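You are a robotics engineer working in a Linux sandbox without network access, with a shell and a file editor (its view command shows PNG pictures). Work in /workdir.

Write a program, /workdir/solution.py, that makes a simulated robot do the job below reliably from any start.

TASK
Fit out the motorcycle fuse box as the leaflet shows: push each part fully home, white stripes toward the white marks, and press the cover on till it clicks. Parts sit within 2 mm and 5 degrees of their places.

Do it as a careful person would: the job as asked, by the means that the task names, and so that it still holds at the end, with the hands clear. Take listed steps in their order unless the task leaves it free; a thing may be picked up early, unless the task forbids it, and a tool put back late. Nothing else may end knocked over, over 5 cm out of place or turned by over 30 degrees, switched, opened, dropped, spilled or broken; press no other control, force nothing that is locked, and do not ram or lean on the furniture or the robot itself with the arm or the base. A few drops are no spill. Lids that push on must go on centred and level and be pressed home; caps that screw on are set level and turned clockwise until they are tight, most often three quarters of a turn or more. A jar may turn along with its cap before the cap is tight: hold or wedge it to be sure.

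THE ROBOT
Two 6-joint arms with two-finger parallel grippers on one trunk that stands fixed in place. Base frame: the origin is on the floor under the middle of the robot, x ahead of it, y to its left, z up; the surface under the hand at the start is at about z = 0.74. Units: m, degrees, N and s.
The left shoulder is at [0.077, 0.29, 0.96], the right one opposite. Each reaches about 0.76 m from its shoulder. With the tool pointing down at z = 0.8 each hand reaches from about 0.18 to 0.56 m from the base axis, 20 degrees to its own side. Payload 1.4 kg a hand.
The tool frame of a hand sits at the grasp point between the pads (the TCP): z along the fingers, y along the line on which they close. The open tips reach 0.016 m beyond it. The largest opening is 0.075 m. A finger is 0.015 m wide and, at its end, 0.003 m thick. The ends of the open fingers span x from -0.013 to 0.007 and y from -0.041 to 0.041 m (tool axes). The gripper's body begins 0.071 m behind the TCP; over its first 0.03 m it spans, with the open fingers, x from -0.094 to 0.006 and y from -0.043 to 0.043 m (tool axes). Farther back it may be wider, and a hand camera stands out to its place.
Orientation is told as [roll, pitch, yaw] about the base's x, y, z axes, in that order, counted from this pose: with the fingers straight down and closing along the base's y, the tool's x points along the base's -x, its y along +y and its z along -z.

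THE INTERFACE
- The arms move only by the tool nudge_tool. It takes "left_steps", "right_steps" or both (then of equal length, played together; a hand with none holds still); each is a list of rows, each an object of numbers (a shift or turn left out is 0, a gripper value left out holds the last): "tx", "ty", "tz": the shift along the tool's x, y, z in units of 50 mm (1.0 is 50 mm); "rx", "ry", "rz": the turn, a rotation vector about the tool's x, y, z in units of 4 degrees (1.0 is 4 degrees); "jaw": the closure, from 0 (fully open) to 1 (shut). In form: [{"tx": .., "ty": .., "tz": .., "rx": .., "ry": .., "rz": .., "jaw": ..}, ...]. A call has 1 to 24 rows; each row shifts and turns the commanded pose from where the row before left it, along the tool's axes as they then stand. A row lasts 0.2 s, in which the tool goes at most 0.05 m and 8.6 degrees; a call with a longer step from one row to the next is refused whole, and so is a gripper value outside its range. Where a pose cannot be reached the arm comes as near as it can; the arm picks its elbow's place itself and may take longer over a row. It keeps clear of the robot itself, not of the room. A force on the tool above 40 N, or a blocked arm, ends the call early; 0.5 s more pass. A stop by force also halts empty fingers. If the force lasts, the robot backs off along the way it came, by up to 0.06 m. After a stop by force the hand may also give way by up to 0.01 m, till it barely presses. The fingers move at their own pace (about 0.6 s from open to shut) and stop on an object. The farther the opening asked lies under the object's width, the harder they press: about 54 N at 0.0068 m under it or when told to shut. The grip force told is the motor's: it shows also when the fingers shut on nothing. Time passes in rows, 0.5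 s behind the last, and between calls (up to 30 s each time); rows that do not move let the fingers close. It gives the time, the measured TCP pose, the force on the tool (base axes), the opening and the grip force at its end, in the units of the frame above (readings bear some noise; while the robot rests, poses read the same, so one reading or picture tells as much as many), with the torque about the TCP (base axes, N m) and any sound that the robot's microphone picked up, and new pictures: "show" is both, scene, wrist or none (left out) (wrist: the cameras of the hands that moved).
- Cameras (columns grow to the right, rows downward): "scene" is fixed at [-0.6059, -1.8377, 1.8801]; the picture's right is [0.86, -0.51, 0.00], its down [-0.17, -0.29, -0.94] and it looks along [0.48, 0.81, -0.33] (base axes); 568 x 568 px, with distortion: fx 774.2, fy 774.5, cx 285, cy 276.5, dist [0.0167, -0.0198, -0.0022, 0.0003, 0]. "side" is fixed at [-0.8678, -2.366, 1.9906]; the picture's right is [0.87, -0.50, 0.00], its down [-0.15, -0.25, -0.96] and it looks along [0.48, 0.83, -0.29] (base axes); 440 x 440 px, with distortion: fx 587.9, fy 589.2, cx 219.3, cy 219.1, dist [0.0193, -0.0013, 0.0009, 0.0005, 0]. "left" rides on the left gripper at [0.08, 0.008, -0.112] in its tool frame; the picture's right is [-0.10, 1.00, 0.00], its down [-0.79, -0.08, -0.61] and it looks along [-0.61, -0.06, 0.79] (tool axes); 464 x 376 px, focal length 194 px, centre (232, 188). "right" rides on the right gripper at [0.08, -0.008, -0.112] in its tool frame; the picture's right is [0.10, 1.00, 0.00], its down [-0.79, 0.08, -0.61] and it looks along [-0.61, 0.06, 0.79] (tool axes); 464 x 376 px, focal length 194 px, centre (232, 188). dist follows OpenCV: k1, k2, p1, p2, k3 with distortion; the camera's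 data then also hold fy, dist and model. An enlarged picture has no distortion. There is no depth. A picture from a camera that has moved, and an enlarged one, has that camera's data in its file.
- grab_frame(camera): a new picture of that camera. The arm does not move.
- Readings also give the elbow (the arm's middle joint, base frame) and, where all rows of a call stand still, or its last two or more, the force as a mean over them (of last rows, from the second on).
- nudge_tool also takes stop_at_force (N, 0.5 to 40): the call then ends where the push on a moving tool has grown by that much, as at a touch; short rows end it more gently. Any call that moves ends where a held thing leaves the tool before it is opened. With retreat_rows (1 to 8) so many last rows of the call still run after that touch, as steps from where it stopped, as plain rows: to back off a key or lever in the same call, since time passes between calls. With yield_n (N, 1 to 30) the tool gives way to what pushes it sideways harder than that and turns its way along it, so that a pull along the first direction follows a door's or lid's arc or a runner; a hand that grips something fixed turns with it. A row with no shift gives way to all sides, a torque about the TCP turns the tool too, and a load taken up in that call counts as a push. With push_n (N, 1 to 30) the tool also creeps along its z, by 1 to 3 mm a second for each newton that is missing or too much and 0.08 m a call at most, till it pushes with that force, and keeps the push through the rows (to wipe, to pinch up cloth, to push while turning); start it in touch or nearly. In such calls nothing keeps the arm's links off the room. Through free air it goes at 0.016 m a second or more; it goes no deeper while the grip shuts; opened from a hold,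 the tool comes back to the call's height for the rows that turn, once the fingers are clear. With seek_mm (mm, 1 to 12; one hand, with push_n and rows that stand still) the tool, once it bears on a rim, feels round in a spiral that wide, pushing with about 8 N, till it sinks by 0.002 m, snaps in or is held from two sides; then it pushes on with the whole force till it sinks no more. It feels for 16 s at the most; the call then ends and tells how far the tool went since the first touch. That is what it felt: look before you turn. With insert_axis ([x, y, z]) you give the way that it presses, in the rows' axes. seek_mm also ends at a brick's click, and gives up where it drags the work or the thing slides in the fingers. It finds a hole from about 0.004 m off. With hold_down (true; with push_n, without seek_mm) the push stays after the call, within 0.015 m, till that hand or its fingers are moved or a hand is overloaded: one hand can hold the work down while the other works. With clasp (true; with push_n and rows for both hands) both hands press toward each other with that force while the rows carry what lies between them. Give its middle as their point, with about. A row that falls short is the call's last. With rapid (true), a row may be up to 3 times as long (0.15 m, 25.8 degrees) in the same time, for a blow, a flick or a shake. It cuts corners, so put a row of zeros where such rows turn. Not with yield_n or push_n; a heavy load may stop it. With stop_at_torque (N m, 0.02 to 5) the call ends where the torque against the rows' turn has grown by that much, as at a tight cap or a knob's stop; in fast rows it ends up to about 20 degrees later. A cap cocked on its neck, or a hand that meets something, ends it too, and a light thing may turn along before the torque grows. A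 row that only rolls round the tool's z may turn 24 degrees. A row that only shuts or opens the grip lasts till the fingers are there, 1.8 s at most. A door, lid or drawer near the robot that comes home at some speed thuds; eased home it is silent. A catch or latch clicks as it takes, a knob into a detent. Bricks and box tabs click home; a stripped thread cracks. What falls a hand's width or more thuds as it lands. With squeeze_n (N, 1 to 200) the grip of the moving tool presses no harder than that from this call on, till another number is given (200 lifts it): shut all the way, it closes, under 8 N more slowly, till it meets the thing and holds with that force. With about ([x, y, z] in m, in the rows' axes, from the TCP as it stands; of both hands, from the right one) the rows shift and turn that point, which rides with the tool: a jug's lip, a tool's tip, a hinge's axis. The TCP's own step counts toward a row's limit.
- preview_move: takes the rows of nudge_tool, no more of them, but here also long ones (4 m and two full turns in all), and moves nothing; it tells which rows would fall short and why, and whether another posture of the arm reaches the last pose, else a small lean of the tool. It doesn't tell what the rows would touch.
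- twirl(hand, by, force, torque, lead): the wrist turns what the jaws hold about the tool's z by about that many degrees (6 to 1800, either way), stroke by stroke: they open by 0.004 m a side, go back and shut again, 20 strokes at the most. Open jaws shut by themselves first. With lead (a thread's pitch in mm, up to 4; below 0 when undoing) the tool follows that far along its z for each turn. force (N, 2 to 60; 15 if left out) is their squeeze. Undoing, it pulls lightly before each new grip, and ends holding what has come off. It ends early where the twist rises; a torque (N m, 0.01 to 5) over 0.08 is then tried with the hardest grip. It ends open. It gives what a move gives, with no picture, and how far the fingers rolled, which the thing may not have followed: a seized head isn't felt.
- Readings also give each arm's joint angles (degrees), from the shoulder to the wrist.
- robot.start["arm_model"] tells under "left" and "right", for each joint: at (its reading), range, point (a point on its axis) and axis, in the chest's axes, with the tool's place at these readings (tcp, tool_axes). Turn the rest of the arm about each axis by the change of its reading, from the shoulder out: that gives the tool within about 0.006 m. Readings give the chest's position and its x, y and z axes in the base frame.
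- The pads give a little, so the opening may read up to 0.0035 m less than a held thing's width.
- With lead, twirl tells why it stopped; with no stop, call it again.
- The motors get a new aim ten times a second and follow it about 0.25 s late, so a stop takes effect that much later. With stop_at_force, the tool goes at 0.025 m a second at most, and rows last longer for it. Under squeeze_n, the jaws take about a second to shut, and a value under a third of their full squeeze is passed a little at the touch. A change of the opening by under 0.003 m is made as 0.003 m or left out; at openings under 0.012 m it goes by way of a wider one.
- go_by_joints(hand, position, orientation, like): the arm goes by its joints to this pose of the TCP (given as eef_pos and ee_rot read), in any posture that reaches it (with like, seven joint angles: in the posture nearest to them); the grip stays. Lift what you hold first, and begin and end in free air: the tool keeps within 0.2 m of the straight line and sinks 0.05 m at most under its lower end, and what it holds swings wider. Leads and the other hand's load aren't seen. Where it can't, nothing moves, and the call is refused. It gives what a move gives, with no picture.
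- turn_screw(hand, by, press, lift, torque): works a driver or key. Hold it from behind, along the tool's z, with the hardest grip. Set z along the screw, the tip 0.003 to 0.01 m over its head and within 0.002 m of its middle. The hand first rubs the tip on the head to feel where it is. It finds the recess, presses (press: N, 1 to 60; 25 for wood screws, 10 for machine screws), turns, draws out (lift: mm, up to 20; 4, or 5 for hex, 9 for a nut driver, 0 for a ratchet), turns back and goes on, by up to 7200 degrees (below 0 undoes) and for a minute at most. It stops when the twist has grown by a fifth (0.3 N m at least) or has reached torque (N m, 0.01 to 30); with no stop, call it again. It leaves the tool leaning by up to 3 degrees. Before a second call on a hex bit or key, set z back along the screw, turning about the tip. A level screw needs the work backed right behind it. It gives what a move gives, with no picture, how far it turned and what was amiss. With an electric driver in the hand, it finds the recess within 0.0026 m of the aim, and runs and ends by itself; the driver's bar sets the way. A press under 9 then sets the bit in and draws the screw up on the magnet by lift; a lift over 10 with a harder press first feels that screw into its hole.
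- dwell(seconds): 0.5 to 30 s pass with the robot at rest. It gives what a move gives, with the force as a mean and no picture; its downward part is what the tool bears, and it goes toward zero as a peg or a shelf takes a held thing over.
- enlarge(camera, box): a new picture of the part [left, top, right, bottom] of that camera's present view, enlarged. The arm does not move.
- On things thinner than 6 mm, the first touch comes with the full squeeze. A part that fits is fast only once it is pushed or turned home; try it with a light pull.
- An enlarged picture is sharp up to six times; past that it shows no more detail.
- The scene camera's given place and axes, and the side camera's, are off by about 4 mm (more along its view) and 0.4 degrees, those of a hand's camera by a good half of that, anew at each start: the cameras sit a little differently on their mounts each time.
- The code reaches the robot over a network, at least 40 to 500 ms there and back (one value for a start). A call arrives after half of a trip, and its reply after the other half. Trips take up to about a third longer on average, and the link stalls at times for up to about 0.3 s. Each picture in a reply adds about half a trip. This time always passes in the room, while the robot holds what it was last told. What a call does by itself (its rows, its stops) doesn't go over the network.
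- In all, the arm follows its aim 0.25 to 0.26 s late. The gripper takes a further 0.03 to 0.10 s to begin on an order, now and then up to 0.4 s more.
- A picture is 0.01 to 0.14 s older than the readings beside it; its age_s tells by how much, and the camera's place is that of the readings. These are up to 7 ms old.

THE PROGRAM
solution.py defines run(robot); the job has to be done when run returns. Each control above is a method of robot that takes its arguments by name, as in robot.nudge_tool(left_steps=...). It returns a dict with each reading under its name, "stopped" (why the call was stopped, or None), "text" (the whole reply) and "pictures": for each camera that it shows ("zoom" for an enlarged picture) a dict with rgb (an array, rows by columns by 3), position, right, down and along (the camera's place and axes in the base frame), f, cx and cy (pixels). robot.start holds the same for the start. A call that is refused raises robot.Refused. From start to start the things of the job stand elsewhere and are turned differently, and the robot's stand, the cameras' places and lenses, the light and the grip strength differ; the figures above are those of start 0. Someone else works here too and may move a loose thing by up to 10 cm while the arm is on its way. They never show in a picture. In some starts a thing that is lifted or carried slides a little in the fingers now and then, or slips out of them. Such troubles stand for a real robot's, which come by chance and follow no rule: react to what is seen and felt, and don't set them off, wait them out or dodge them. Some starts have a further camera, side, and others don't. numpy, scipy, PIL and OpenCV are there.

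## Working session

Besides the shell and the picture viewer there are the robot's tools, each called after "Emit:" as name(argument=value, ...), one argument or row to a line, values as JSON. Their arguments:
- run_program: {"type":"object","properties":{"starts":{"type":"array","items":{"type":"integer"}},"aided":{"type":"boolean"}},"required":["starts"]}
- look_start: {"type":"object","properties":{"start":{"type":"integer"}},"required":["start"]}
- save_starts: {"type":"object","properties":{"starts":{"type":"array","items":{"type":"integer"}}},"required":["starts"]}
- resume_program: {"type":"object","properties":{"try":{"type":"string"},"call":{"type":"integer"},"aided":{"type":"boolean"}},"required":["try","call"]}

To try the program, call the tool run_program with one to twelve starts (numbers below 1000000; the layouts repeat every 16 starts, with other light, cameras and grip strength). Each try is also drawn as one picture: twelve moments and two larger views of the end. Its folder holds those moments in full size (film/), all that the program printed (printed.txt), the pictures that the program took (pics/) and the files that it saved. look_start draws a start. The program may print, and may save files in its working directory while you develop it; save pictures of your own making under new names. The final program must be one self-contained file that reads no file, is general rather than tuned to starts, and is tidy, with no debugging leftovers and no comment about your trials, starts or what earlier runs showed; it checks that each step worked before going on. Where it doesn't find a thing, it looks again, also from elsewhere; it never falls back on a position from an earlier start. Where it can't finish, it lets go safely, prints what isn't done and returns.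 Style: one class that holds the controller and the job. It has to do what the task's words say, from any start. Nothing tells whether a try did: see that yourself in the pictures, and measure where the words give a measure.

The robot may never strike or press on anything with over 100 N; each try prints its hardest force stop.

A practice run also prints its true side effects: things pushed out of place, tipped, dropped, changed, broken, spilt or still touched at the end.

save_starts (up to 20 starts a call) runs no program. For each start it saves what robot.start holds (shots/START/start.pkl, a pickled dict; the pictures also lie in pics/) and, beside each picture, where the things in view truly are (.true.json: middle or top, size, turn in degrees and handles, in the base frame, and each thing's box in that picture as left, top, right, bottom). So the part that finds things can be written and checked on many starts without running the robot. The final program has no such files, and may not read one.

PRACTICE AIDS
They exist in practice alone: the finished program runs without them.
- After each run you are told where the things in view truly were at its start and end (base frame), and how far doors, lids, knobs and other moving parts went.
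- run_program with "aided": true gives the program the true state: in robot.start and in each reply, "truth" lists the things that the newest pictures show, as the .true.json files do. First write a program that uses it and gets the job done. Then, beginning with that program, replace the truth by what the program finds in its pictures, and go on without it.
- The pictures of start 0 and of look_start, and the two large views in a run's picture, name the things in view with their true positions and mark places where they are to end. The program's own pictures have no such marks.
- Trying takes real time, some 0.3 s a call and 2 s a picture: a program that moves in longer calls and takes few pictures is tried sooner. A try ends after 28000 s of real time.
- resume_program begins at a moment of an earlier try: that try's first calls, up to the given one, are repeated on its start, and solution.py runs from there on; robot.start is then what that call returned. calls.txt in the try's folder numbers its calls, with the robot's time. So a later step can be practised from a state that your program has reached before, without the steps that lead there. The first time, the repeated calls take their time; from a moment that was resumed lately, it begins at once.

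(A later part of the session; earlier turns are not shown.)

View /workdir/runs/002_start1/pics/000_scene.png

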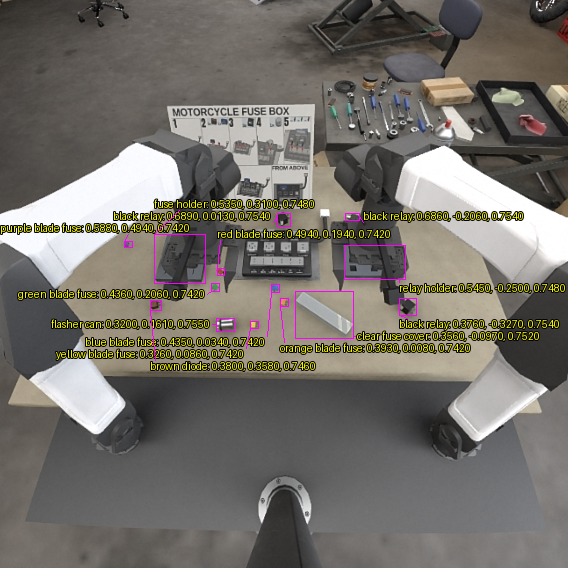

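```bash
cd /workdir; mkdir -p dev/out; cat > dev/mont.py <<'E'
import pickle,numpy as np,cv2,json,glob
ims=[]
for i in range(16):
    s=pickle.load(open(f'shots/{i}/start.pkl','rb'))
    p=s['pictures']['scene']
    print(i,list(s['pictures']),p['rgb'].shape,np.round(p['position'],2),np.round(p['along'],2),p['f'],[ (s['pictures'][h]['rgb'].shape,s['pictures'][h]['f']) for h in('left','right')], s.get('head pan, tilt'),s['chest position'])
    im=cv2.resize(p['rgb'],(480,480)); cv2.putText(im,str(i),(5,25),0,1,(255,255,0),2); ims.append(im)
for k in range(2):
    M=np.vstack([np.hstack(ims[k*8+r*4:k*8+r*4+4]) for r in range(2)])
    cv2.imwrite(f'dev/out/m{k}.png',M[...,::-1])
for i in range(16):
    th={}
    for f in glob.glob(f'shots/{i}/pics/*.true.json'):
        for t in json.load(open(f))['things']:
            th[(t['name'],tuple(t['centre']))]=t
    print('--',i)
    for k,t in sorted(th.items()): print('   ',t['name'],t['centre'],t['size'],t['yaw'],t['tilt'],t['foot_top_z'],[x for x in t if x not in('name','centre','size','yaw','tilt','foot_top_z','box')])
E
python3 dev/mont.py
```

```text
0 ['scene', 'right', 'left', 'side'] (568, 568, 3) [-0.61 -1.84  1.88] [ 0.48  0.81 -0.33] 774.2 [((376, 464, 3), 194.5), ((376, 464, 3), 194.5)] None [-0.0001, 0.0001, 0.9602]
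1 ['scene', 'right', 'left', 'side'] (568, 568, 3) [0.02 0.   1.49] [ 0.52  0.01 -0.86] 302.0 [((376, 464, 3), 194.5), ((376, 464, 3), 194.5)] [0.9, 58.9] [0.0, -0.0001, 0.96]
2 ['scene', 'right', 'left', 'side'] (568, 568, 3) [-1.38 -1.38  1.78] [ 0.71  0.65 -0.28] 725.1 [((376, 464, 3), 194.5), ((376, 464, 3), 194.5)] None [0.0001, -0.0001, 0.9601]
3 ['scene', 'right', 'left', 'side'] (568, 568, 3) [-0.1  -2.1   1.82] [ 0.25  0.92 -0.32] 774.2 [((376, 464, 3), 194.5), ((376, 464, 3), 194.5)] None [-0.0, 0.0001, 0.9598]
4 ['scene', 'right', 'left', 'side'] (568, 568, 3) [-0.51 -1.75  2.01] [ 0.46  0.81 -0.36] 774.2 [((376, 464, 3), 194.5), ((376, 464, 3), 194.5)] None [0.0, 0.0, 0.9602]
5 ['scene', 'right', 'left', 'side'] (568, 568, 3) [ 0.02 -0.01  1.49] [ 0.48 -0.07 -0.87] 288.5 [((376, 464, 3), 194.5), ((376, 464, 3), 194.5)] [-8.0, 60.8] [-0.0, 0.0, 0.9601]
6 ['scene', 'right', 'left', 'side'] (568, 568, 3) [ 0.86 -1.29  1.67] [-0.12  0.91 -0.39] 456.8 [((376, 464, 3), 194.5), ((376, 464, 3), 194.5)] None [0.0, -0.0, 0.9601]
7 ['scene', 'right', 'left', 'side'] (568, 568, 3) [ 0.81 -1.26  1.7 ] [-0.04  0.9  -0.43] 544.6 [((376, 464, 3), 194.5), ((376, 464, 3), 194.5)] None [-0.0, 0.0001, 0.9601]
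8 ['scene', 'right', 'left', 'side'] (568, 568, 3) [-0.1  -2.5   1.94] [ 0.22  0.93 -0.28] 774.2 [((376, 464, 3), 194.5), ((376, 464, 3), 194.5)] None [-0.0001, -0.0001, 0.9601]
9 ['scene', 'right', 'left', 'side'] (568, 568, 3) [-0.49 -1.28  1.96] [ 0.55  0.72 -0.42] 656.9 [((376, 464, 3), 194.5), ((376, 464, 3), 194.5)] None [-0.0, 0.0002, 0.96]
10 ['scene', 'right', 'left', 'side'] (568, 568, 3) [ 0.7  -1.03  1.75] [-0.09  0.81 -0.58] 388.1 [((376, 464, 3), 194.5), ((376, 464, 3), 194.5)] None [0.0001, 0.0, 0.96]
11 ['scene', 'right', 'left', 'side'] (568, 568, 3) [ 1.22 -1.25  2.27] [-0.18  0.79 -0.58] 398.1 [((376, 464, 3), 194.5), ((376, 464, 3), 194.5)] None [0.0, -0.0002, 0.9599]
12 ['scene', 'right', 'left', 'side'] (568, 568, 3) [-0.41 -1.4   1.69] [ 0.53  0.78 -0.33] 774.2 [((376, 464, 3), 194.5), ((376, 464, 3), 194.5)] None [-0.0, -0.0, 0.9599]
13 ['scene', 'right', 'left', 'side'] (568, 568, 3) [-0.24 -1.45  1.62] [ 0.43  0.84 -0.32] 774.2 [((376, 464, 3), 194.5), ((376, 464, 3), 194.5)] None [0.0001, 0.0, 0.9602]
14 ['scene', 'right', 'left', 'side'] (568, 568, 3) [ 0.01 -0.    1.48] [ 0.41 -0.03 -0.91] 299.9 [((376, 464, 3), 194.5), ((376, 464, 3), 194.5)] [-4.5, 65.8] [-0.0001, 0.0001, 0.9599]
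15 ['scene', 'right', 'left', 'side'] (568, 568, 3) [-0.99 -1.06  1.61] [ 0.72  0.64 -0.26] 628.0 [((376, 464, 3), 194.5), ((376, 464, 3), 194.5)] None [-0.0, -0.0001, 0.96]
-- 0
    black relay [0.346, -0.029, 0.754] [0.028, 0.028, 0.036] 33.0 90 [0.74, 0.768] []
    black relay [0.406, -0.381, 0.754] [0.028, 0.028, 0.036] 33.0 90 [0.74, 0.768] []
    black relay [0.414, -0.271, 0.754] [0.028, 0.028, 0.036] -54.0 90 [0.74, 0.768] []
    blue blade fuse [0.535, 0.074, 0.742] [0.005, 0.019, 0.019] -63.0 88 [0.739, 0.745] []
    brown diode [0.414, 0.222, 0.746] [0.02, 0.013, 0.025] 95.0 90 [0.74, 0.753] []
    clear fuse cover [0.35, -0.137, 0.752] [0.159, 0.035, 0.024] -13.0 0 [0.74, 0.764] []
    flasher can [0.519, 0.324, 0.755] [0.03, 0.03, 0.044] -34.0 90 [0.736, 0.774] []
    fuse holder [0.535, 0.16, 0.748] [0.13, 0.16, 0.016] -90.0 0 [0.74, 0.756] []
    green blade fuse [0.474, 0.023, 0.742] [0.005, 0.019, 0.019] 66.0 88 [0.739, 0.745] []
    ignition module [0.421, -0.491, 0.752] [0.054, 0.024, 0.052] -148.0 90 [0.74, 0.764] []
    orange blade fuse [0.366, 0.062, 0.742] [0.005, 0.019, 0.019] 164.0 88 [0.739, 0.745] []
    purple blade fuse [0.664, -0.16, 0.742] [0.005, 0.019, 0.019] -157.0 88 [0.739, 0.745] []
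    red blade fuse [0.584, 0.049, 0.742] [0.005, 0.019, 0.019] 146.0 88 [0.739, 0.745] []
    yellow blade fuse [0.647, 0.092, 0.742] [0.005, 0.019, 0.019] 160.0 88 [0.739, 0.745] []
-- 1
    black relay [0.376, -0.327, 0.754] [0.028, 0.028, 0.036] -136.0 90 [0.74, 0.768] []
    black relay [0.686, -0.206, 0.754] [0.028, 0.028, 0.036] 66.0 90 [0.74, 0.768] []
    black relay [0.689, 0.013, 0.754] [0.028, 0.028, 0.036] -58.0 90 [0.74, 0.768] []
    blue blade fuse [0.435, 0.034, 0.742] [0.005, 0.019, 0.019] -157.0 88 [0.739, 0.745] []
    brown diode [0.38, 0.358, 0.746] [0.02, 0.013, 0.025] -161.0 90 [0.74, 0.753] []
    clear fuse cover [0.356, -0.097, 0.752] [0.159, 0.035, 0.024] -126.0 0 [0.74, 0.764] []
    flasher can [0.32, 0.161, 0.755] [0.03, 0.03, 0.044] -173.0 90 [0.736, 0.774] []
    fuse holder [0.535, 0.31, 0.748] [0.13, 0.16, 0.016] -90.0 0 [0.74, 0.756] []
    green blade fuse [0.436, 0.206, 0.742] [0.005, 0.019, 0.019] 146.0 88 [0.739, 0.745] []
    ignition module [0.59, -0.25, 0.772] [0.054, 0.024, 0.052] -90.0 0 [0.746, 0.798] []
    orange blade fuse [0.393, 0.008, 0.742] [0.005, 0.019, 0.019] -108.0 88 [0.739, 0.745] []
    purple blade fuse [0.588, 0.494, 0.742] [0.005, 0.019, 0.019] -82.0 88 [0.739, 0.745] []
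    red blade fuse [0.494, 0.194, 0.742] [0.005, 0.019, 0.019] -45.0 88 [0.739, 0.745] []
    relay holder [0.545, -0.25, 0.748] [0.17, 0.14, 0.016] -90.0 0 [0.74, 0.756] []
    yellow blade fuse [0.326, 0.086, 0.742] [0.005, 0.019, 0.019] -91.0 88 [0.739, 0.745] []
-- 2
    black relay [0.488, -0.462, 0.754] [0.028, 0.028, 0.036] -63.0 90 [0.74, 0.768] []
    black relay [0.492, -0.522, 0.754] [0.028, 0.028, 0.036] 133.0 90 [0.74, 0.768] []
    black relay [0.566, -0.23, 0.754] [0.028, 0.028, 0.036] 162.0 90 [0.74, 0.768] []
    blue blade fuse [0.465, 0.16, 0.742] [0.005, 0.019, 0.019] 180.0 88 [0.739, 0.745] []
    brown diode [0.464, 0.211, 0.746] [0.02, 0.013, 0.025] -116.0 90 [0.74, 0.753] []
    clear fuse cover [0.384, -0.153, 0.752] [0.159, 0.035, 0.024] 93.0 0 [0.74, 0.764] []
    flasher can [0.358, 0.14, 0.755] [0.03, 0.03, 0.044] -78.0 90 [0.736, 0.774] []
    green blade fuse [0.408, 0.051, 0.742] [0.005, 0.019, 0.019] -174.0 88 [0.739, 0.745] []
    ignition module [0.737, -0.292, 0.752] [0.054, 0.024, 0.052] -22.0 90 [0.74, 0.764] []
    orange blade fuse [0.638, 0.343, 0.742] [0.005, 0.019, 0.019] -160.0 88 [0.739, 0.745] []
    purple blade fuse [0.458, -0.159, 0.742] [0.005, 0.019, 0.019] 179.0 88 [0.739, 0.745] []
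    red blade fuse [0.442, 0.268, 0.742] [0.005, 0.019, 0.019] -10.0 88 [0.739, 0.745] []
    relay holder [0.595, -0.35, 0.748] [0.17, 0.14, 0.016] -90.0 0 [0.74, 0.756] []
-- 3
    black relay [0.426, -0.208, 0.754] [0.028, 0.028, 0.036] 127.0 90 [0.74, 0.768] []
    black relay [0.44, -0.442, 0.754] [0.028, 0.028, 0.036] 75.0 90 [0.74, 0.768] []
    black relay [0.621, -0.549, 0.754] [0.028, 0.028, 0.036] 157.0 90 [0.74, 0.768] []
    blue blade fuse [0.538, 0.041, 0.742] [0.005, 0.019, 0.019] 165.0 88 [0.739, 0.745] []
    brown diode [0.481, 0.257, 0.746] [0.02, 0.013, 0.025] -145.0 90 [0.74, 0.753] []
    clear fuse cover [0.339, -0.114, 0.752] [0.159, 0.035, 0.024] -95.0 0 [0.74, 0.764] []
    flasher can [0.357, 0.235, 0.755] [0.03, 0.03, 0.044] -94.0 90 [0.736, 0.774] []
    fuse holder [0.585, 0.16, 0.748] [0.13, 0.16, 0.016] -90.0 0 [0.74, 0.756] []
    green blade fuse [0.582, 0.05, 0.742] [0.005, 0.019, 0.019] -175.0 88 [0.739, 0.745] []
    ignition module [0.44, -0.299, 0.752] [0.054, 0.024, 0.052] 96.0 90 [0.74, 0.764] []
    orange blade fuse [0.401, -0.084, 0.742] [0.005, 0.019, 0.019] -102.0 88 [0.739, 0.745] []
    purple blade fuse [0.691, 0.037, 0.742] [0.005, 0.019, 0.019] -101.0 88 [0.739, 0.745] []
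    red blade fuse [0.704, 0.081, 0.742] [0.005, 0.019, 0.019] -62.0 88 [0.739, 0.745] []
    relay holder [0.595, -0.4, 0.748] [0.17, 0.14, 0.016] -90.0 0 [0.74, 0.756] []
    yellow blade fuse [0.456, 0.078, 0.742] [0.005, 0.019, 0.019] -3.0 88 [0.739, 0.745] []
-- 4
    black relay [0.425, -0.303, 0.754] [0.028, 0.028, 0.036] 0.0 90 [0.74, 0.768] []
    black relay [0.464, -0.368, 0.754] [0.028, 0.028, 0.036] 149.0 90 [0.74, 0.768] []
    black relay [0.573, -0.207, 0.756] [0.028, 0.028, 0.036] -90.0 94 [0.74, 0.772] []
    brown diode [0.456, 0.329, 0.746] [0.02, 0.013, 0.025] 162.0 90 [0.74, 0.753] []
    clear fuse cover [0.438, -0.148, 0.752] [0.159, 0.035, 0.024] 68.0 0 [0.74, 0.764] []
    flasher can [0.706, 0.151, 0.755] [0.03, 0.03, 0.044] -179.0 90 [0.736, 0.774] []
    fuse holder [0.585, 0.21, 0.748] [0.13, 0.16, 0.016] -90.0 0 [0.74, 0.756] []
    green blade fuse [0.472, -0.02, 0.742] [0.005, 0.019, 0.019] -48.0 88 [0.739, 0.745] []
    ignition module [0.674, -0.249, 0.759] [0.054, 0.024, 0.052] -27.0 58 [0.735, 0.783] []
    orange blade fuse [0.383, 0.0, 0.742] [0.005, 0.019, 0.019] -147.0 88 [0.739, 0.745] []
    purple blade fuse [0.708, 0.065, 0.742] [0.005, 0.019, 0.019] 69.0 88 [0.739, 0.745] []
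    red blade fuse [0.37, 0.115, 0.742] [0.005, 0.019, 0.019] 129.0 88 [0.739, 0.745] []
    relay holder [0.595, -0.35, 0.748] [0.17, 0.14, 0.016] -90.0 0 [0.74, 0.756] []
    yellow blade fuse [0.532, 0.103, 0.742] [0.005, 0.019, 0.019] 157.0 88 [0.739, 0.745] []
-- 5
    black relay [0.375, -0.215, 0.754] [0.028, 0.028, 0.036] 156.0 90 [0.74, 0.768] []
    black relay [0.401, -0.365, 0.754] [0.028, 0.028, 0.036] 49.0 90 [0.74, 0.768] []
    black relay [0.435, -0.429, 0.754] [0.028, 0.028, 0.036] -84.0 90 [0.74, 0.768] []
    blue blade fuse [0.661, 0.141, 0.742] [0.005, 0.019, 0.019] 106.0 88 [0.739, 0.745] []
    brown diode [0.543, 0.011, 0.746] [0.02, 0.013, 0.025] -134.0 90 [0.74, 0.753] []
    clear fuse cover [0.362, -0.015, 0.752] [0.159, 0.035, 0.024] -4.0 0 [0.74, 0.764] []
    flasher can [0.496, 0.255, 0.755] [0.03, 0.03, 0.044] 137.0 90 [0.736, 0.774] []
    fuse holder [0.535, 0.11, 0.748] [0.13, 0.16, 0.016] -90.0 0 [0.74, 0.756] []
    green blade fuse [0.423, -0.144, 0.742] [0.005, 0.019, 0.019] 58.0 88 [0.739, 0.745] []
    ignition module [0.314, -0.303, 0.752] [0.054, 0.024, 0.052] -101.0 90 [0.74, 0.764] []
    orange blade fuse [0.364, -0.112, 0.742] [0.005, 0.019, 0.019] -145.0 88 [0.739, 0.745] []
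    purple blade fuse [0.245, -0.032, 0.742] [0.005, 0.019, 0.019] 147.0 88 [0.739, 0.745] []
    red blade fuse [0.648, 0.074, 0.742] [0.005, 0.019, 0.019] 139.0 88 [0.739, 0.745] []
    relay holder [0.545, -0.45, 0.748] [0.17, 0.14, 0.016] -90.0 0 [0.74, 0.756] []
    yellow blade fuse [0.485, -0.014, 0.742] [0.005, 0.019, 0.019] -122.0 88 [0.739, 0.745] []
-- 6
    black relay [0.372, -0.279, 0.754] [0.028, 0.028, 0.036] -149.0 90 [0.74, 0.768] []
    black relay [0.493, -0.234, 0.754] [0.028, 0.028, 0.036] -65.0 90 [0.74, 0.768] []
    black relay [0.727, -0.274, 0.754] [0.028, 0.028, 0.036] -38.0 90 [0.74, 0.768] []
    blue blade fuse [0.417, 0.037, 0.742] [0.005, 0.019, 0.019] 89.0 88 [0.739, 0.745] []
    brown diode [0.527, 0.098, 0.746] [0.02, 0.013, 0.025] -169.0 90 [0.74, 0.753] []
    clear fuse cover [0.322, -0.076, 0.752] [0.159, 0.035, 0.024] 43.0 0 [0.74, 0.764] []
    flasher can [0.695, 0.07, 0.755] [0.03, 0.03, 0.044] 86.0 90 [0.736, 0.774] []
    fuse holder [0.535, 0.21, 0.748] [0.13, 0.16, 0.016] -90.0 0 [0.74, 0.756] []
    green blade fuse [0.418, 0.151, 0.742] [0.005, 0.019, 0.019] -67.0 88 [0.739, 0.745] []
    ignition module [0.541, -0.215, 0.754] [0.054, 0.024, 0.052] 112.0 89 [0.74, 0.768] []
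    orange blade fuse [0.656, 0.168, 0.742] [0.005, 0.019, 0.019] 66.0 88 [0.739, 0.745] []
    purple blade fuse [0.641, 0.1, 0.742] [0.005, 0.019, 0.019] 51.0 88 [0.739, 0.745] []
    red blade fuse [0.368, 0.273, 0.742] [0.005, 0.019, 0.019] 74.0 88 [0.739, 0.745] []
    relay holder [0.545, -0.35, 0.748] [0.17, 0.14, 0.016] -90.0 0 [0.74, 0.756] []
    yellow blade fuse [0.487, 0.314, 0.742] [0.005, 0.019, 0.019] 163.0 88 [0.739, 0.745] []
-- 7
    black relay [0.329, -0.209, 0.754] [0.028, 0.028, 0.036] 33.0 90 [0.74, 0.768] []
    black relay [0.682, -0.103, 0.754] [0.028, 0.028, 0.036] 122.0 90 [0.74, 0.768] []
    black relay [0.69, -0.3, 0.754] [0.028, 0.028, 0.036] -45.0 90 [0.74, 0.768] []
    blue blade fuse [0.485, 0.319, 0.742] [0.005, 0.019, 0.019] -52.0 88 [0.739, 0.745] []
    brown diode [0.484, 0.078, 0.746] [0.02, 0.013, 0.025] 55.0 90 [0.74, 0.753] []
    clear fuse cover [0.382, -0.046, 0.752] [0.159, 0.035, 0.024] 108.0 0 [0.74, 0.764] []
    flasher can [0.302, 0.261, 0.755] [0.03, 0.03, 0.044] -141.0 90 [0.736, 0.774] []
    fuse holder [0.535, 0.21, 0.748] [0.13, 0.16, 0.016] -90.0 0 [0.74, 0.756] []
    green blade fuse [0.623, 0.107, 0.742] [0.005, 0.019, 0.019] -33.0 88 [0.739, 0.745] []
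    ignition module [0.38, -0.353, 0.752] [0.054, 0.024, 0.052] -168.0 90 [0.74, 0.764] []
    orange blade fuse [0.36, 0.194, 0.742] [0.005, 0.019, 0.019] 46.0 88 [0.739, 0.745] []
    purple blade fuse [0.691, 0.062, 0.742] [0.005, 0.019, 0.019] 97.0 88 [0.739, 0.745] []
    red blade fuse [0.551, 0.096, 0.742] [0.005, 0.019, 0.019] -38.0 88 [0.739, 0.745] []
    relay holder [0.545, -0.35, 0.748] [0.17, 0.14, 0.016] -90.0 0 [0.74, 0.756] []
    yellow blade fuse [0.518, 0.133, 0.742] [0.005, 0.019, 0.019] 118.0 88 [0.739, 0.745] []
-- 8
    black relay [0.297, -0.166, 0.754] [0.028, 0.028, 0.036] 151.0 90 [0.74, 0.768] []
    black relay [0.57, -0.219, 0.754] [0.028, 0.028, 0.036] 179.0 90 [0.74, 0.768] []
    black relay [0.673, -0.324, 0.754] [0.028, 0.028, 0.036] -57.0 90 [0.74, 0.768] []
    blue blade fuse [0.453, 0.121, 0.742] [0.005, 0.019, 0.019] -90.0 88 [0.739, 0.745] []
    brown diode [0.686, -0.091, 0.746] [0.02, 0.013, 0.025] -84.0 90 [0.74, 0.753] []
    clear fuse cover [0.345, -0.086, 0.752] [0.159, 0.035, 0.024] 174.0 0 [0.74, 0.764] []
    flasher can [0.353, 0.18, 0.755] [0.03, 0.03, 0.044] -24.0 90 [0.736, 0.774] []
    fuse holder [0.535, 0.21, 0.748] [0.13, 0.16, 0.016] -90.0 0 [0.74, 0.756] []
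    green blade fuse [0.417, 0.324, 0.742] [0.005, 0.019, 0.019] 110.0 88 [0.739, 0.745] []
    ignition module [0.445, -0.205, 0.754] [0.054, 0.024, 0.052] -9.0 95 [0.74, 0.768] []
    orange blade fuse [0.415, 0.008, 0.742] [0.005, 0.019, 0.019] -92.0 88 [0.739, 0.745] []
    purple blade fuse [0.494, 0.072, 0.742] [0.005, 0.019, 0.019] 108.0 88 [0.739, 0.745] []
    red blade fuse [0.409, 0.067, 0.742] [0.005, 0.019, 0.019] -39.0 88 [0.739, 0.745] []
    relay holder [0.545, -0.35, 0.748] [0.17, 0.14, 0.016] -90.0 0 [0.74, 0.756] []
    yellow blade fuse [0.411, 0.152, 0.742] [0.005, 0.019, 0.019] 65.0 88 [0.739, 0.745] []
-- 9
    black relay [0.327, -0.295, 0.754] [0.028, 0.028, 0.036] 143.0 90 [0.74, 0.768] []
    black relay [0.538, 0.073, 0.754] [0.028, 0.028, 0.036] -95.0 90 [0.74, 0.768] []
    black relay [0.565, -0.475, 0.754] [0.028, 0.028, 0.036] -10.0 90 [0.74, 0.768] []
    blue blade fuse [0.595, 0.292, 0.742] [0.005, 0.019, 0.019] 23.0 88 [0.739, 0.745] []
    brown diode [0.638, 0.102, 0.746] [0.02, 0.013, 0.025] 100.0 90 [0.74, 0.753] []
    clear fuse cover [0.352, -0.115, 0.752] [0.159, 0.035, 0.024] -124.0 0 [0.74, 0.764] []
    flasher can [0.683, 0.32, 0.755] [0.03, 0.03, 0.044] -33.0 90 [0.736, 0.774] []
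    fuse holder [0.535, 0.21, 0.748] [0.13, 0.16, 0.016] -90.0 0 [0.74, 0.756] []
    green blade fuse [0.313, 0.206, 0.742] [0.005, 0.019, 0.019] 102.0 88 [0.739, 0.745] []
    ignition module [0.498, -0.276, 0.752] [0.054, 0.024, 0.052] -67.0 90 [0.74, 0.764] []
    orange blade fuse [0.643, 0.189, 0.742] [0.005, 0.019, 0.019] -121.0 88 [0.739, 0.745] []
    purple blade fuse [0.426, 0.027, 0.742] [0.005, 0.019, 0.019] 145.0 88 [0.739, 0.745] []
    red blade fuse [0.317, 0.035, 0.742] [0.005, 0.019, 0.019] 125.0 88 [0.739, 0.745] []
    yellow blade fuse [0.469, 0.372, 0.742] [0.005, 0.019, 0.019] 176.0 88 [0.739, 0.745] []
-- 10
    black relay [0.39, -0.327, 0.754] [0.028, 0.028, 0.036] -41.0 90 [0.74, 0.768] []
    black relay [0.521, -0.332, 0.754] [0.028, 0.028, 0.036] -158.0 90 [0.74, 0.768] []
    black relay [0.665, -0.436, 0.754] [0.028, 0.028, 0.036] 8.0 90 [0.74, 0.768] []
    blue blade fuse [0.355, 0.077, 0.742] [0.005, 0.019, 0.019] 153.0 88 [0.739, 0.745] []
    brown diode [0.701, 0.114, 0.746] [0.02, 0.013, 0.025] 175.0 90 [0.74, 0.753] []
    clear fuse cover [0.324, -0.236, 0.752] [0.159, 0.035, 0.024] -4.0 0 [0.74, 0.764] []
    flasher can [0.353, -0.056, 0.755] [0.03, 0.03, 0.044] 30.0 90 [0.736, 0.774] []
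    green blade fuse [0.463, 0.211, 0.742] [0.005, 0.019, 0.019] -52.0 88 [0.739, 0.745] []
    ignition module [0.34, -0.507, 0.752] [0.054, 0.024, 0.052] 102.0 90 [0.74, 0.764] []
    orange blade fuse [0.57, 0.218, 0.742] [0.005, 0.019, 0.019] -165.0 88 [0.739, 0.745] []
    red blade fuse [0.358, 0.131, 0.742] [0.005, 0.019, 0.019] -10.0 88 [0.739, 0.745] []
    yellow blade fuse [0.562, 0.259, 0.742] [0.005, 0.019, 0.019] -133.0 88 [0.739, 0.745] []
-- 11
    black relay [0.459, -0.389, 0.754] [0.028, 0.028, 0.036] 122.0 90 [0.74, 0.768] []
    black relay [0.494, -0.184, 0.754] [0.028, 0.028, 0.036] -164.0 90 [0.74, 0.768] []
    black relay [0.525, -0.467, 0.754] [0.028, 0.028, 0.036] 45.0 90 [0.74, 0.768] []
    blue blade fuse [0.682, 0.123, 0.742] [0.005, 0.019, 0.019] -58.0 88 [0.739, 0.745] []
    brown diode [0.688, -0.065, 0.746] [0.02, 0.013, 0.025] 67.0 90 [0.74, 0.753] []
    clear fuse cover [0.353, -0.089, 0.752] [0.159, 0.035, 0.024] -98.0 0 [0.74, 0.764] []
    flasher can [0.512, 0.4, 0.755] [0.03, 0.03, 0.044] 93.0 90 [0.736, 0.774] []
    fuse holder [0.535, 0.26, 0.748] [0.13, 0.16, 0.016] -90.0 0 [0.74, 0.756] []
    green blade fuse [0.344, 0.252, 0.742] [0.005, 0.019, 0.019] -153.0 88 [0.739, 0.745] []
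    ignition module [0.409, -0.299, 0.752] [0.054, 0.024, 0.052] -159.0 90 [0.74, 0.764] []
    orange blade fuse [0.676, 0.193, 0.742] [0.005, 0.019, 0.019] 48.0 88 [0.739, 0.745] []
    purple blade fuse [0.37, 0.051, 0.742] [0.005, 0.019, 0.019] -153.0 88 [0.739, 0.745] []
    red blade fuse [0.443, 0.061, 0.742] [0.005, 0.019, 0.019] -118.0 88 [0.739, 0.745] []
    relay holder [0.545, -0.3, 0.748] [0.17, 0.14, 0.016] -90.0 0 [0.74, 0.756] []
    yellow blade fuse [0.617, 0.154, 0.742] [0.005, 0.019, 0.019] 6.0 88 [0.739, 0.745] []
-- 12
    black relay [0.404, -0.154, 0.754] [0.028, 0.028, 0.036] -38.0 90 [0.74, 0.768] []
    black relay [0.41, -0.289, 0.754] [0.028, 0.028, 0.036] -155.0 90 [0.74, 0.768] []
    black relay [0.704, -0.309, 0.754] [0.028, 0.028, 0.036] -179.0 90 [0.74, 0.768] []
    blue blade fuse [0.423, 0.038, 0.742] [0.005, 0.019, 0.019] 47.0 88 [0.739, 0.745] []
    brown diode [0.604, 0.079, 0.746] [0.02, 0.013, 0.025] -138.0 90 [0.74, 0.753] []
    clear fuse cover [0.314, -0.128, 0.752] [0.159, 0.035, 0.024] 87.0 0 [0.74, 0.764] []
    flasher can [0.489, 0.051, 0.758] [0.03, 0.03, 0.044] 77.0 90 [0.74, 0.775] []
    fuse holder [0.535, 0.21, 0.748] [0.13, 0.16, 0.016] -90.0 0 [0.74, 0.756] []
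    green blade fuse [0.677, 0.136, 0.742] [0.005, 0.019, 0.019] -23.0 88 [0.739, 0.745] []
    ignition module [0.647, -0.481, 0.752] [0.054, 0.024, 0.052] -46.0 90 [0.74, 0.764] []
    orange blade fuse [0.323, 0.273, 0.742] [0.005, 0.019, 0.019] -141.0 88 [0.739, 0.745] []
    purple blade fuse [0.651, 0.085, 0.742] [0.005, 0.019, 0.019] 82.0 88 [0.739, 0.745] []
    red blade fuse [0.39, 0.21, 0.742] [0.005, 0.019, 0.019] -137.0 88 [0.739, 0.745] []
    relay holder [0.545, -0.35, 0.748] [0.17, 0.14, 0.016] -90.0 0 [0.74, 0.756] []
    yellow blade fuse [0.368, 0.004, 0.742] [0.005, 0.019, 0.019] -89.0 88 [0.739, 0.745] []
-- 13
    black relay [0.385, -0.06, 0.754] [0.028, 0.028, 0.036] -78.0 90 [0.74, 0.768] []
    black relay [0.479, -0.404, 0.754] [0.028, 0.028, 0.036] -23.0 90 [0.74, 0.768] []
    black relay [0.764, -0.064, 0.754] [0.028, 0.028, 0.036] 29.0 90 [0.74, 0.768] []
    blue blade fuse [0.492, 0.196, 0.742] [0.005, 0.019, 0.019] 143.0 88 [0.739, 0.745] []
    brown diode [0.412, 0.074, 0.746] [0.02, 0.013, 0.025] 29.0 90 [0.74, 0.753] []
    clear fuse cover [0.304, -0.169, 0.752] [0.159, 0.035, 0.024] 70.0 0 [0.74, 0.764] []
    flasher can [0.585, 0.21, 0.755] [0.03, 0.03, 0.044] -134.0 90 [0.736, 0.774] []
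    fuse holder [0.535, 0.31, 0.748] [0.13, 0.16, 0.016] -90.0 0 [0.74, 0.756] []
    green blade fuse [0.357, 0.286, 0.742] [0.005, 0.019, 0.019] -112.0 88 [0.739, 0.745] []
    ignition module [0.616, -0.432, 0.752] [0.054, 0.024, 0.052] 49.0 90 [0.74, 0.764] []
    orange blade fuse [0.333, 0.077, 0.742] [0.005, 0.019, 0.019] 79.0 88 [0.739, 0.745] []
    purple blade fuse [0.668, -0.038, 0.742] [0.005, 0.019, 0.019] -161.0 88 [0.739, 0.745] []
    red blade fuse [0.355, 0.164, 0.742] [0.005, 0.019, 0.019] 51.0 88 [0.739, 0.745] []
    relay holder [0.545, -0.25, 0.748] [0.17, 0.14, 0.016] -90.0 0 [0.74, 0.756] []
    yellow blade fuse [0.41, 0.168, 0.742] [0.005, 0.019, 0.019] 104.0 88 [0.739, 0.745] []
-- 14
    black relay [0.391, 0.005, 0.754] [0.028, 0.028, 0.036] -10.0 90 [0.74, 0.768] []
    black relay [0.66, -0.163, 0.754] [0.028, 0.028, 0.036] 28.0 90 [0.74, 0.768] []
    black relay [0.67, -0.011, 0.754] [0.028, 0.028, 0.036] -73.0 90 [0.74, 0.768] []
    blue blade fuse [0.593, 0.183, 0.742] [0.005, 0.019, 0.019] -72.0 88 [0.739, 0.745] []
    brown diode [0.404, 0.053, 0.746] [0.02, 0.013, 0.025] -124.0 90 [0.74, 0.753] []
    clear fuse cover [0.353, -0.228, 0.752] [0.159, 0.035, 0.024] 81.0 0 [0.74, 0.764] []
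    flasher can [0.327, 0.26, 0.755] [0.03, 0.03, 0.044] 26.0 90 [0.736, 0.774] []
    fuse holder [0.535, 0.31, 0.748] [0.13, 0.16, 0.016] -90.0 0 [0.74, 0.756] []
    green blade fuse [0.447, 0.199, 0.742] [0.005, 0.019, 0.019] -169.0 88 [0.739, 0.745] []
    ignition module [0.451, -0.399, 0.752] [0.054, 0.024, 0.052] 67.0 90 [0.74, 0.764] []
    orange blade fuse [0.366, 0.114, 0.742] [0.005, 0.019, 0.019] 54.0 88 [0.739, 0.745] []
    purple blade fuse [0.546, 0.184, 0.742] [0.005, 0.019, 0.019] -149.0 88 [0.739, 0.745] []
    red blade fuse [0.66, 0.265, 0.742] [0.005, 0.019, 0.019] 164.0 88 [0.739, 0.745] []
    relay holder [0.545, -0.25, 0.748] [0.17, 0.14, 0.016] -90.0 0 [0.74, 0.756] []
    yellow blade fuse [0.4, 0.194, 0.742] [0.005, 0.019, 0.019] 100.0 88 [0.739, 0.745] []
-- 15
    black relay [0.435, -0.116, 0.754] [0.028, 0.028, 0.036] 176.0 90 [0.74, 0.768] []
    black relay [0.743, -0.382, 0.754] [0.028, 0.028, 0.036] -160.0 90 [0.74, 0.768] []
    black relay [0.756, -0.317, 0.754] [0.028, 0.028, 0.036] 168.0 90 [0.74, 0.768] []
    brown diode [0.336, 0.265, 0.746] [0.02, 0.013, 0.025] 13.0 90 [0.74, 0.753] []
    clear fuse cover [0.385, -0.014, 0.752] [0.159, 0.035, 0.024] 24.0 0 [0.74, 0.764] []
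    flasher can [0.361, 0.144, 0.755] [0.03, 0.03, 0.044] -162.0 90 [0.736, 0.774] []
    fuse holder [0.585, 0.26, 0.748] [0.13, 0.16, 0.016] -90.0 0 [0.74, 0.756] []
    green blade fuse [0.549, 0.401, 0.742] [0.005, 0.019, 0.019] -120.0 88 [0.739, 0.745] []
    ignition module [0.715, -0.227, 0.752] [0.054, 0.024, 0.052] 8.0 90 [0.74, 0.764] []
    orange blade fuse [0.628, 0.15, 0.742] [0.005, 0.019, 0.019] -136.0 88 [0.739, 0.745] []
    purple blade fuse [0.482, 0.067, 0.742] [0.005, 0.019, 0.019] 11.0 88 [0.739, 0.745] []
    red blade fuse [0.479, 0.109, 0.742] [0.005, 0.019, 0.019] 77.0 88 [0.739, 0.745] []
    relay holder [0.595, -0.3, 0.748] [0.17, 0.14, 0.016] -90.0 0 [0.74, 0.756] []
```

View /workdir/dev/out/m0.png

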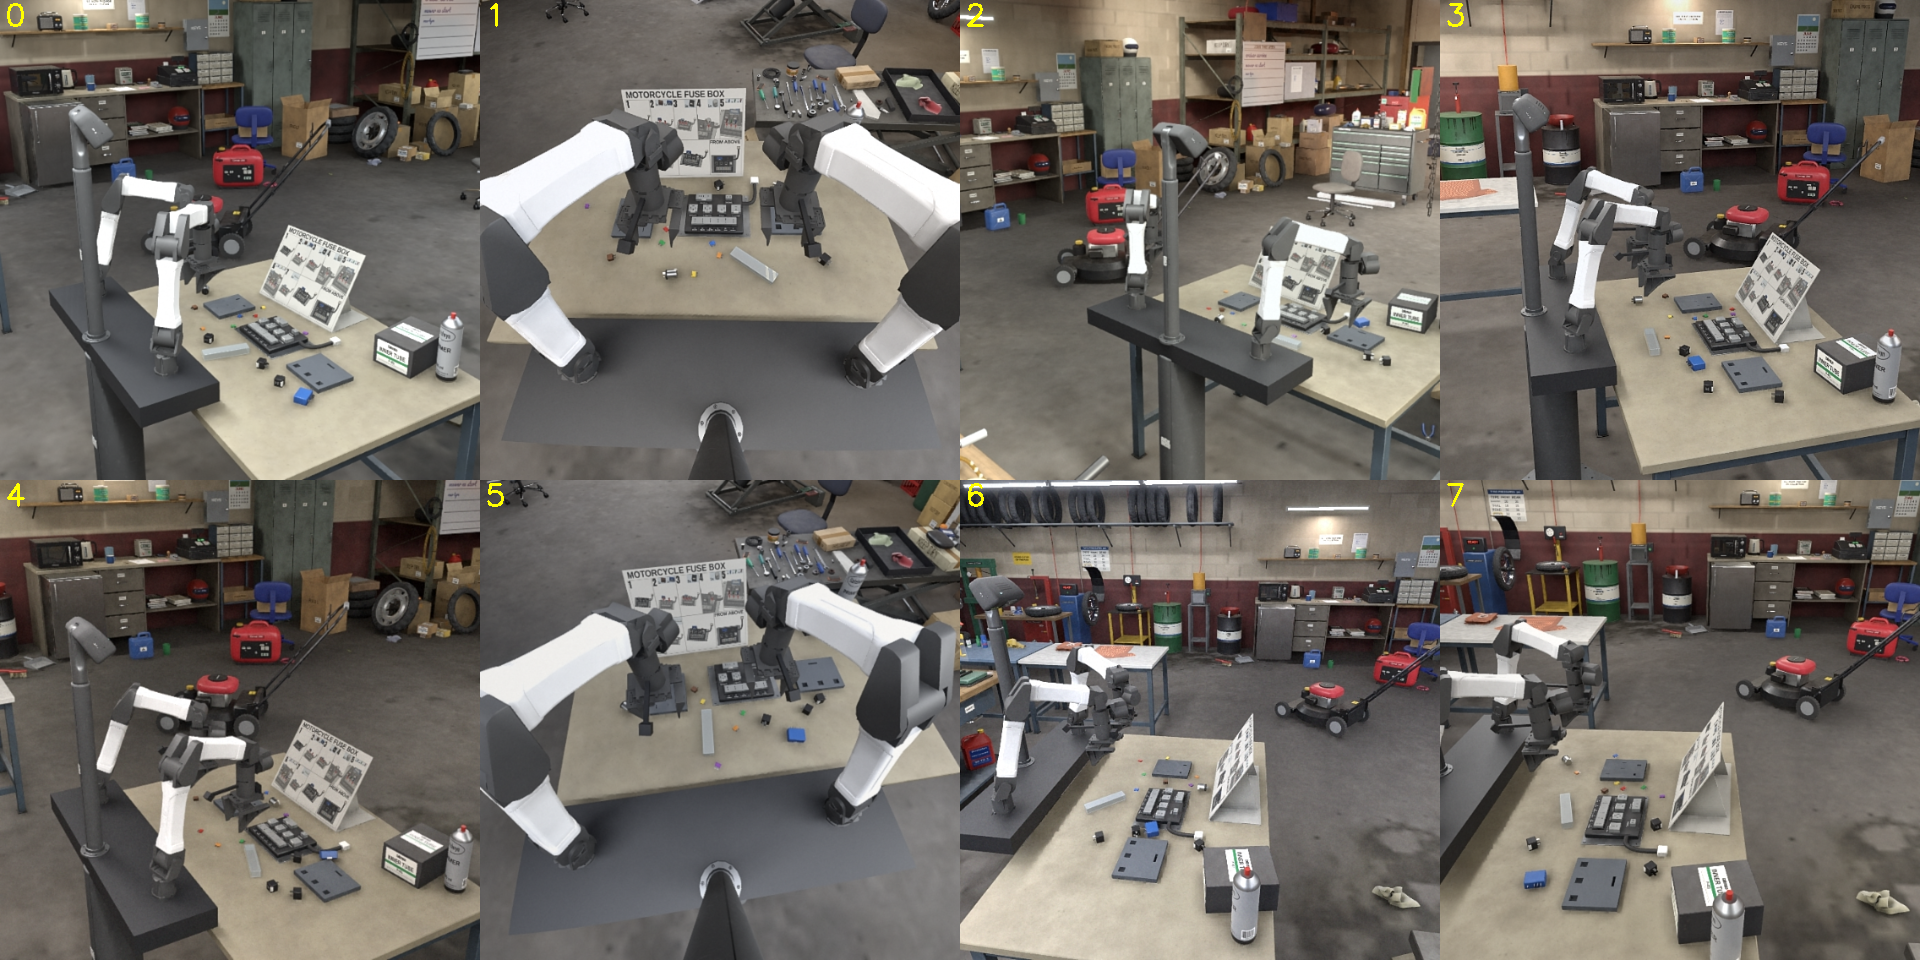

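View /workdir/dev/out/m1.png

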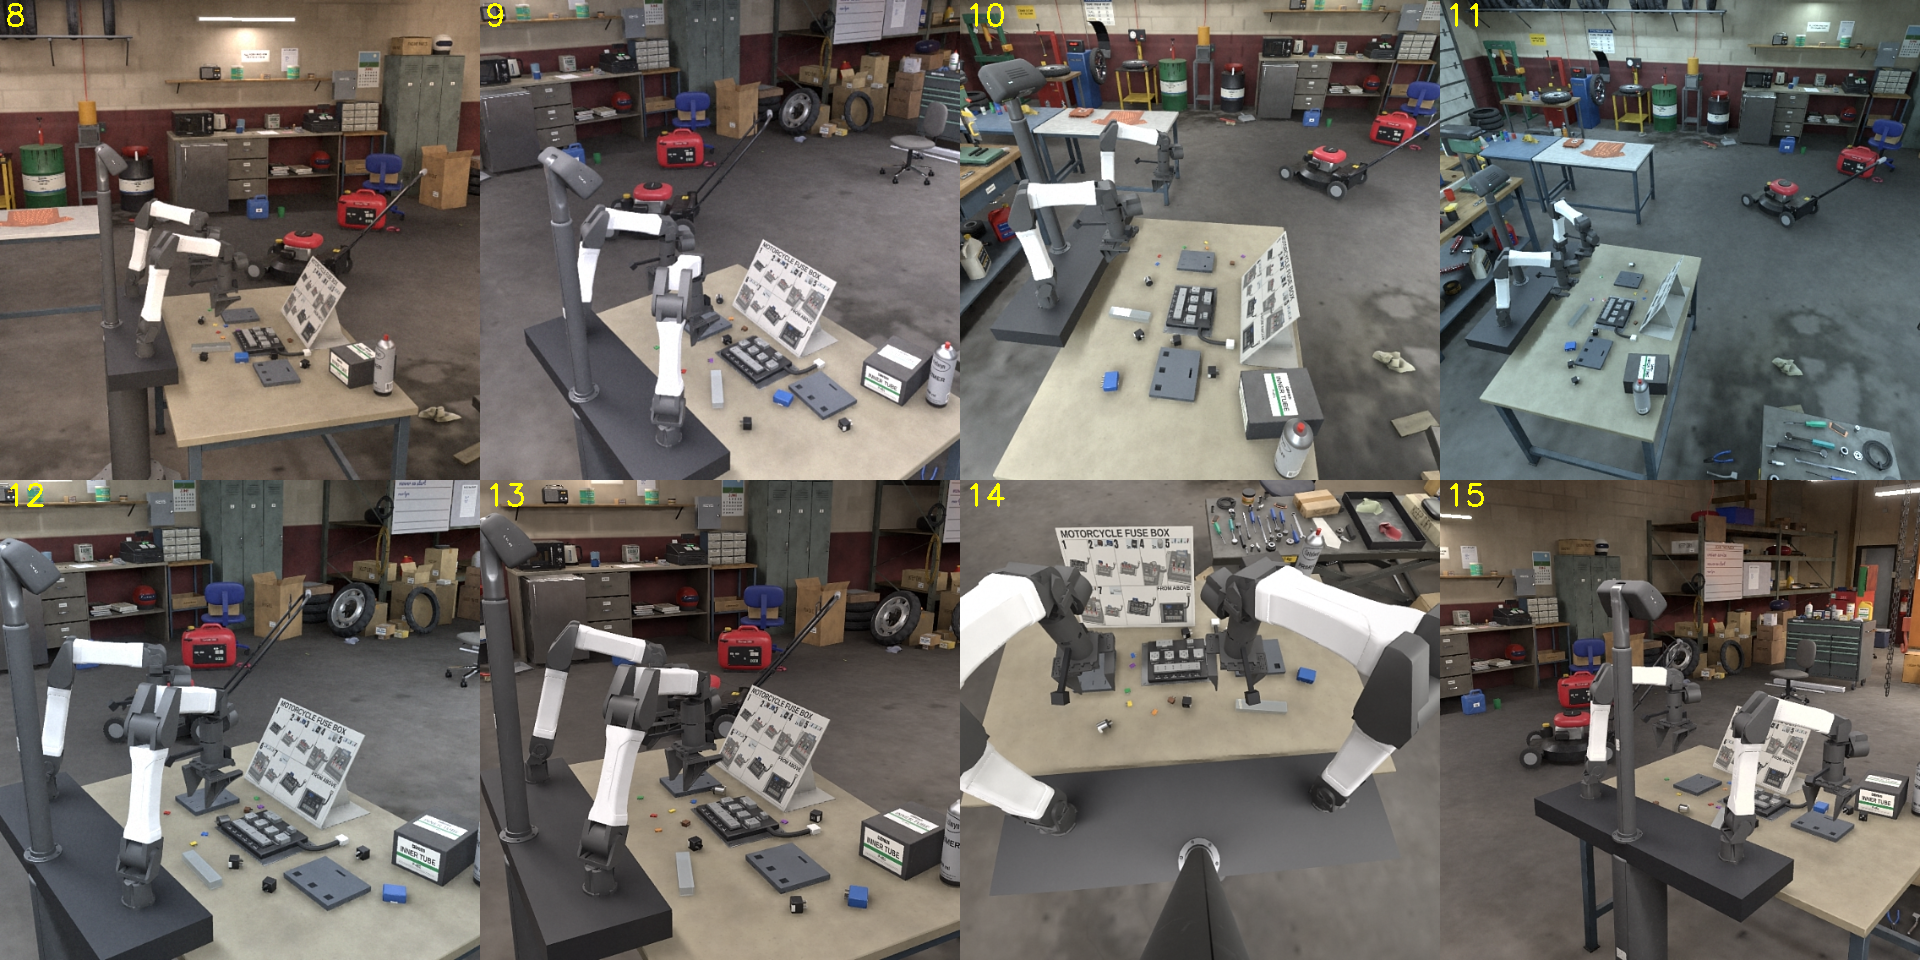

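```bash
cd /workdir; cat > solution.py <<'E'
import numpy as np, cv2, pickle, time
def run(robot):
    print(robot.start.keys())
    print([m for m in dir(robot) if not m.startswith('_')])
    if 'truth' in robot.start:
        for t in robot.start['truth']: print(t)
    for i,b in enumerate([[105,50,195,140],[190,50,280,140],[105,100,195,190],[190,100,280,190],[205,180,300,275]]):
        t=time.time()
        r=robot.enlarge(camera='scene',box=b)
        print(r['text'], {k:(v if k!='rgb' else v.shape) for k,v in r['pictures']['zoom'].items()}, time.time()-t)
    r=robot.enlarge(camera='right',box=[100,100,300,200])
    print(r['text'], {k:(v if k!='rgb' else v.shape) for k,v in r['pictures']['zoom'].items()})
    r=robot.enlarge(camera='right',box=[0,0,464,376])
    print(r['text'], {k:(v if k!='rgb' else v.shape) for k,v in r['pictures']['zoom'].items()})
    r=robot.enlarge(camera='right',box=[200,150,240,190])
    print(r['text'], {k:(v if k!='rgb' else v.shape) for k,v in r['pictures']['zoom'].items()})
    print(r.keys())
E
```

```text
(no output)
```

Emit:
run_program(
  starts=[14],
  aided=true,
)

```text
start 14: the program ran to its end; ended at 1 s after 8 calls; force stops 0; side effects: none; picture: runs/003_start14/film.png
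truly, at the start (base frame, m): red blade fuse middle [0.66, 0.265, 0.742], turned 164.0 degrees; green blade fuse middle [0.447, 0.199, 0.742], turned -169.0 degrees; blue blade fuse middle [0.593, 0.183, 0.742], turned -72.0 degrees; orange blade fuse middle [0.366, 0.114, 0.742], turned 54.0 degrees; yellow blade fuse middle [0.4, 0.194, 0.742], turned 100.0 degrees; purple blade fuse middle [0.546, 0.184, 0.742], turned -149.0 degrees; black relay middle [0.67, -0.011, 0.754], turned -73.0 degrees; black relay middle [0.391, 0.005, 0.754], turned -10.0 degrees; black relay middle [0.66, -0.163, 0.754], turned 28.0 degrees; flasher can middle [0.327, 0.26, 0.755], turned 26.0 degrees; ignition module middle [0.451, -0.399, 0.752], turned 67.0 degrees; brown diode middle [0.404, 0.053, 0.746], turned -124.0 degrees; clear fuse cover middle [0.353, -0.228, 0.752], turned 81.0 degrees; fuse holder middle [0.535, 0.31, 0.748], turned -90.0 degrees; relay holder middle [0.545, -0.25, 0.748], turned -90.0 degrees
truly, at the end (base frame, m): red blade fuse middle [0.66, 0.265, 0.742], turned 164.0 degrees; green blade fuse middle [0.447, 0.199, 0.742], turned -169.0 degrees; blue blade fuse middle [0.593, 0.183, 0.742], turned -72.0 degrees; orange blade fuse middle [0.366, 0.114, 0.742], turned 54.0 degrees; yellow blade fuse middle [0.4, 0.194, 0.742], turned 100.0 degrees; purple blade fuse middle [0.546, 0.184, 0.742], turned -149.0 degrees; black relay middle [0.67, -0.011, 0.754], turned -73.0 degrees; black relay middle [0.391, 0.005, 0.754], turned -10.0 degrees; black relay middle [0.66, -0.163, 0.754], turned 28.0 degrees; flasher can middle [0.327, 0.26, 0.755], turned 26.0 degrees; ignition module middle [0.451, -0.399, 0.752], turned 67.0 degrees; brown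 diode middle [0.404, 0.053, 0.746], turned -124.0 degrees; clear fuse cover middle [0.353, -0.228, 0.752], turned 81.0 degrees; fuse holder middle [0.535, 0.31, 0.748], turned -90.0 degrees; relay holder middle [0.545, -0.25, 0.748], turned -90.0 degrees
 'down': array([-0.9092,  0.0721, -0.4101]), 'along': array([ 0.4089, -0.0324, -0.912 ]), 'f': 1886.8, 'cx': 1130.9, 'cy': 1419.3, 'age_s': 0.043, 'rgb': (568, 568, 3)} 0.6399836540222168
6.35 times; it has an f, cx and cy of its own {'position': array([ 0.014 , -0.0048,  1.4821]), 'right': array([-0.079 , -0.9969,  0.    ]), 'down': array([-0.9092,  0.072 , -0.4101]), 'along': array([ 0.4089, -0.0324, -0.912 ]), 'f': 1903.6, 'cx': 599.8, 'cy': 1427.5, 'age_s': 0.033, 'rgb': (568, 568, 3)} 0.5566544532775879
6.32 times; it has an f, cx and cy of its own {'position': array([ 0.014 , -0.0048,  1.4821]), 'right': array([-0.079 , -0.9969,  0.    ]), 'down': array([-0.9092,  0.072 , -0.4101]), 'along': array([ 0.4089, -0.0324, -0.912 ]), 'f': 1896.2, 'cx': 1133.7, 'cy': 1109.1, 'age_s': 0.024, 'rgb': (568, 568, 3)} 0.5350427627563477
6.33 times; it has an f, cx and cy of its own {'position': array([ 0.014 , -0.0048,  1.4821]), 'right': array([-0.079 , -0.9969,  0.    ]), 'down': array([-0.9092,  0.072 , -0.4101]), 'along': array([ 0.4089, -0.0324, -0.912 ]), 'f': 1899.8, 'cx': 599.7, 'cy': 1111.3, 'age_s': 0.047, 'rgb': (568, 568, 3)} 0.5621657371520996
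5.98 times; it has an f, cx and cy of its own {'position': array([ 0.014 , -0.0048,  1.4821]), 'right': array([-0.079 , -0.9969,  0.    ]), 'down': array([-0.9092,  0.072 , -0.4101]), 'along': array([ 0.4089, -0.0324, -0.912 ]), 'f': 1793.9, 'cx': 478.2, 'cy': 575.6, 'age_s': 0.038, 'rgb': (568, 568, 3)} 0.5985150337219238
2.32 times; it has an f, cx and cy of its own {'position': array([ 0.2351, -0.1235,  1.0774]), 'right': array([-0.1081,  0.9942,  0.0034]), 'down': array([0.7816, 0.0828, 0.6183]), 'along': array([ 0.6144,  0.0695, -0.786 ]), 'f': 451.3, 'cx': 306.2, 'cy': 276.2, 'age_s': 0.023, 'rgb': (376, 464, 3)}
1.00 times; it has an f, cx and cy of its own {'position': array([ 0.2351, -0.1235,  1.0774]), 'right': array([-0.1081,  0.9942,  0.0034]), 'down': array([0.7816, 0.0828, 0.6183]), 'along': array([ 0.6144,  0.0695, -0.786 ]), 'f': 194.5, 'cx': 232.0, 'cy': 188.0, 'age_s': 0.036, 'rgb': (376, 464, 3)}
9.40 times; it has an f, cx and cy of its own {'position': array([ 0.2351, -0.1235,  1.0774]), 'right': array([-0.1081,  0.9942,  0.0034]), 'down': array([0.7816, 0.0828, 0.6183]), 'along': array([ 0.6144,  0.0695, -0.786 ]), 'f': 1828.7, 'cx': 344.8, 'cy': 357.2, 'age_s': 0.027, 'rgb': (376, 464, 3)}
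dict_keys(['stopped', 'text', '9.40 times; it has an f, cx and cy of its own', 'truth', 'pictures'])
```

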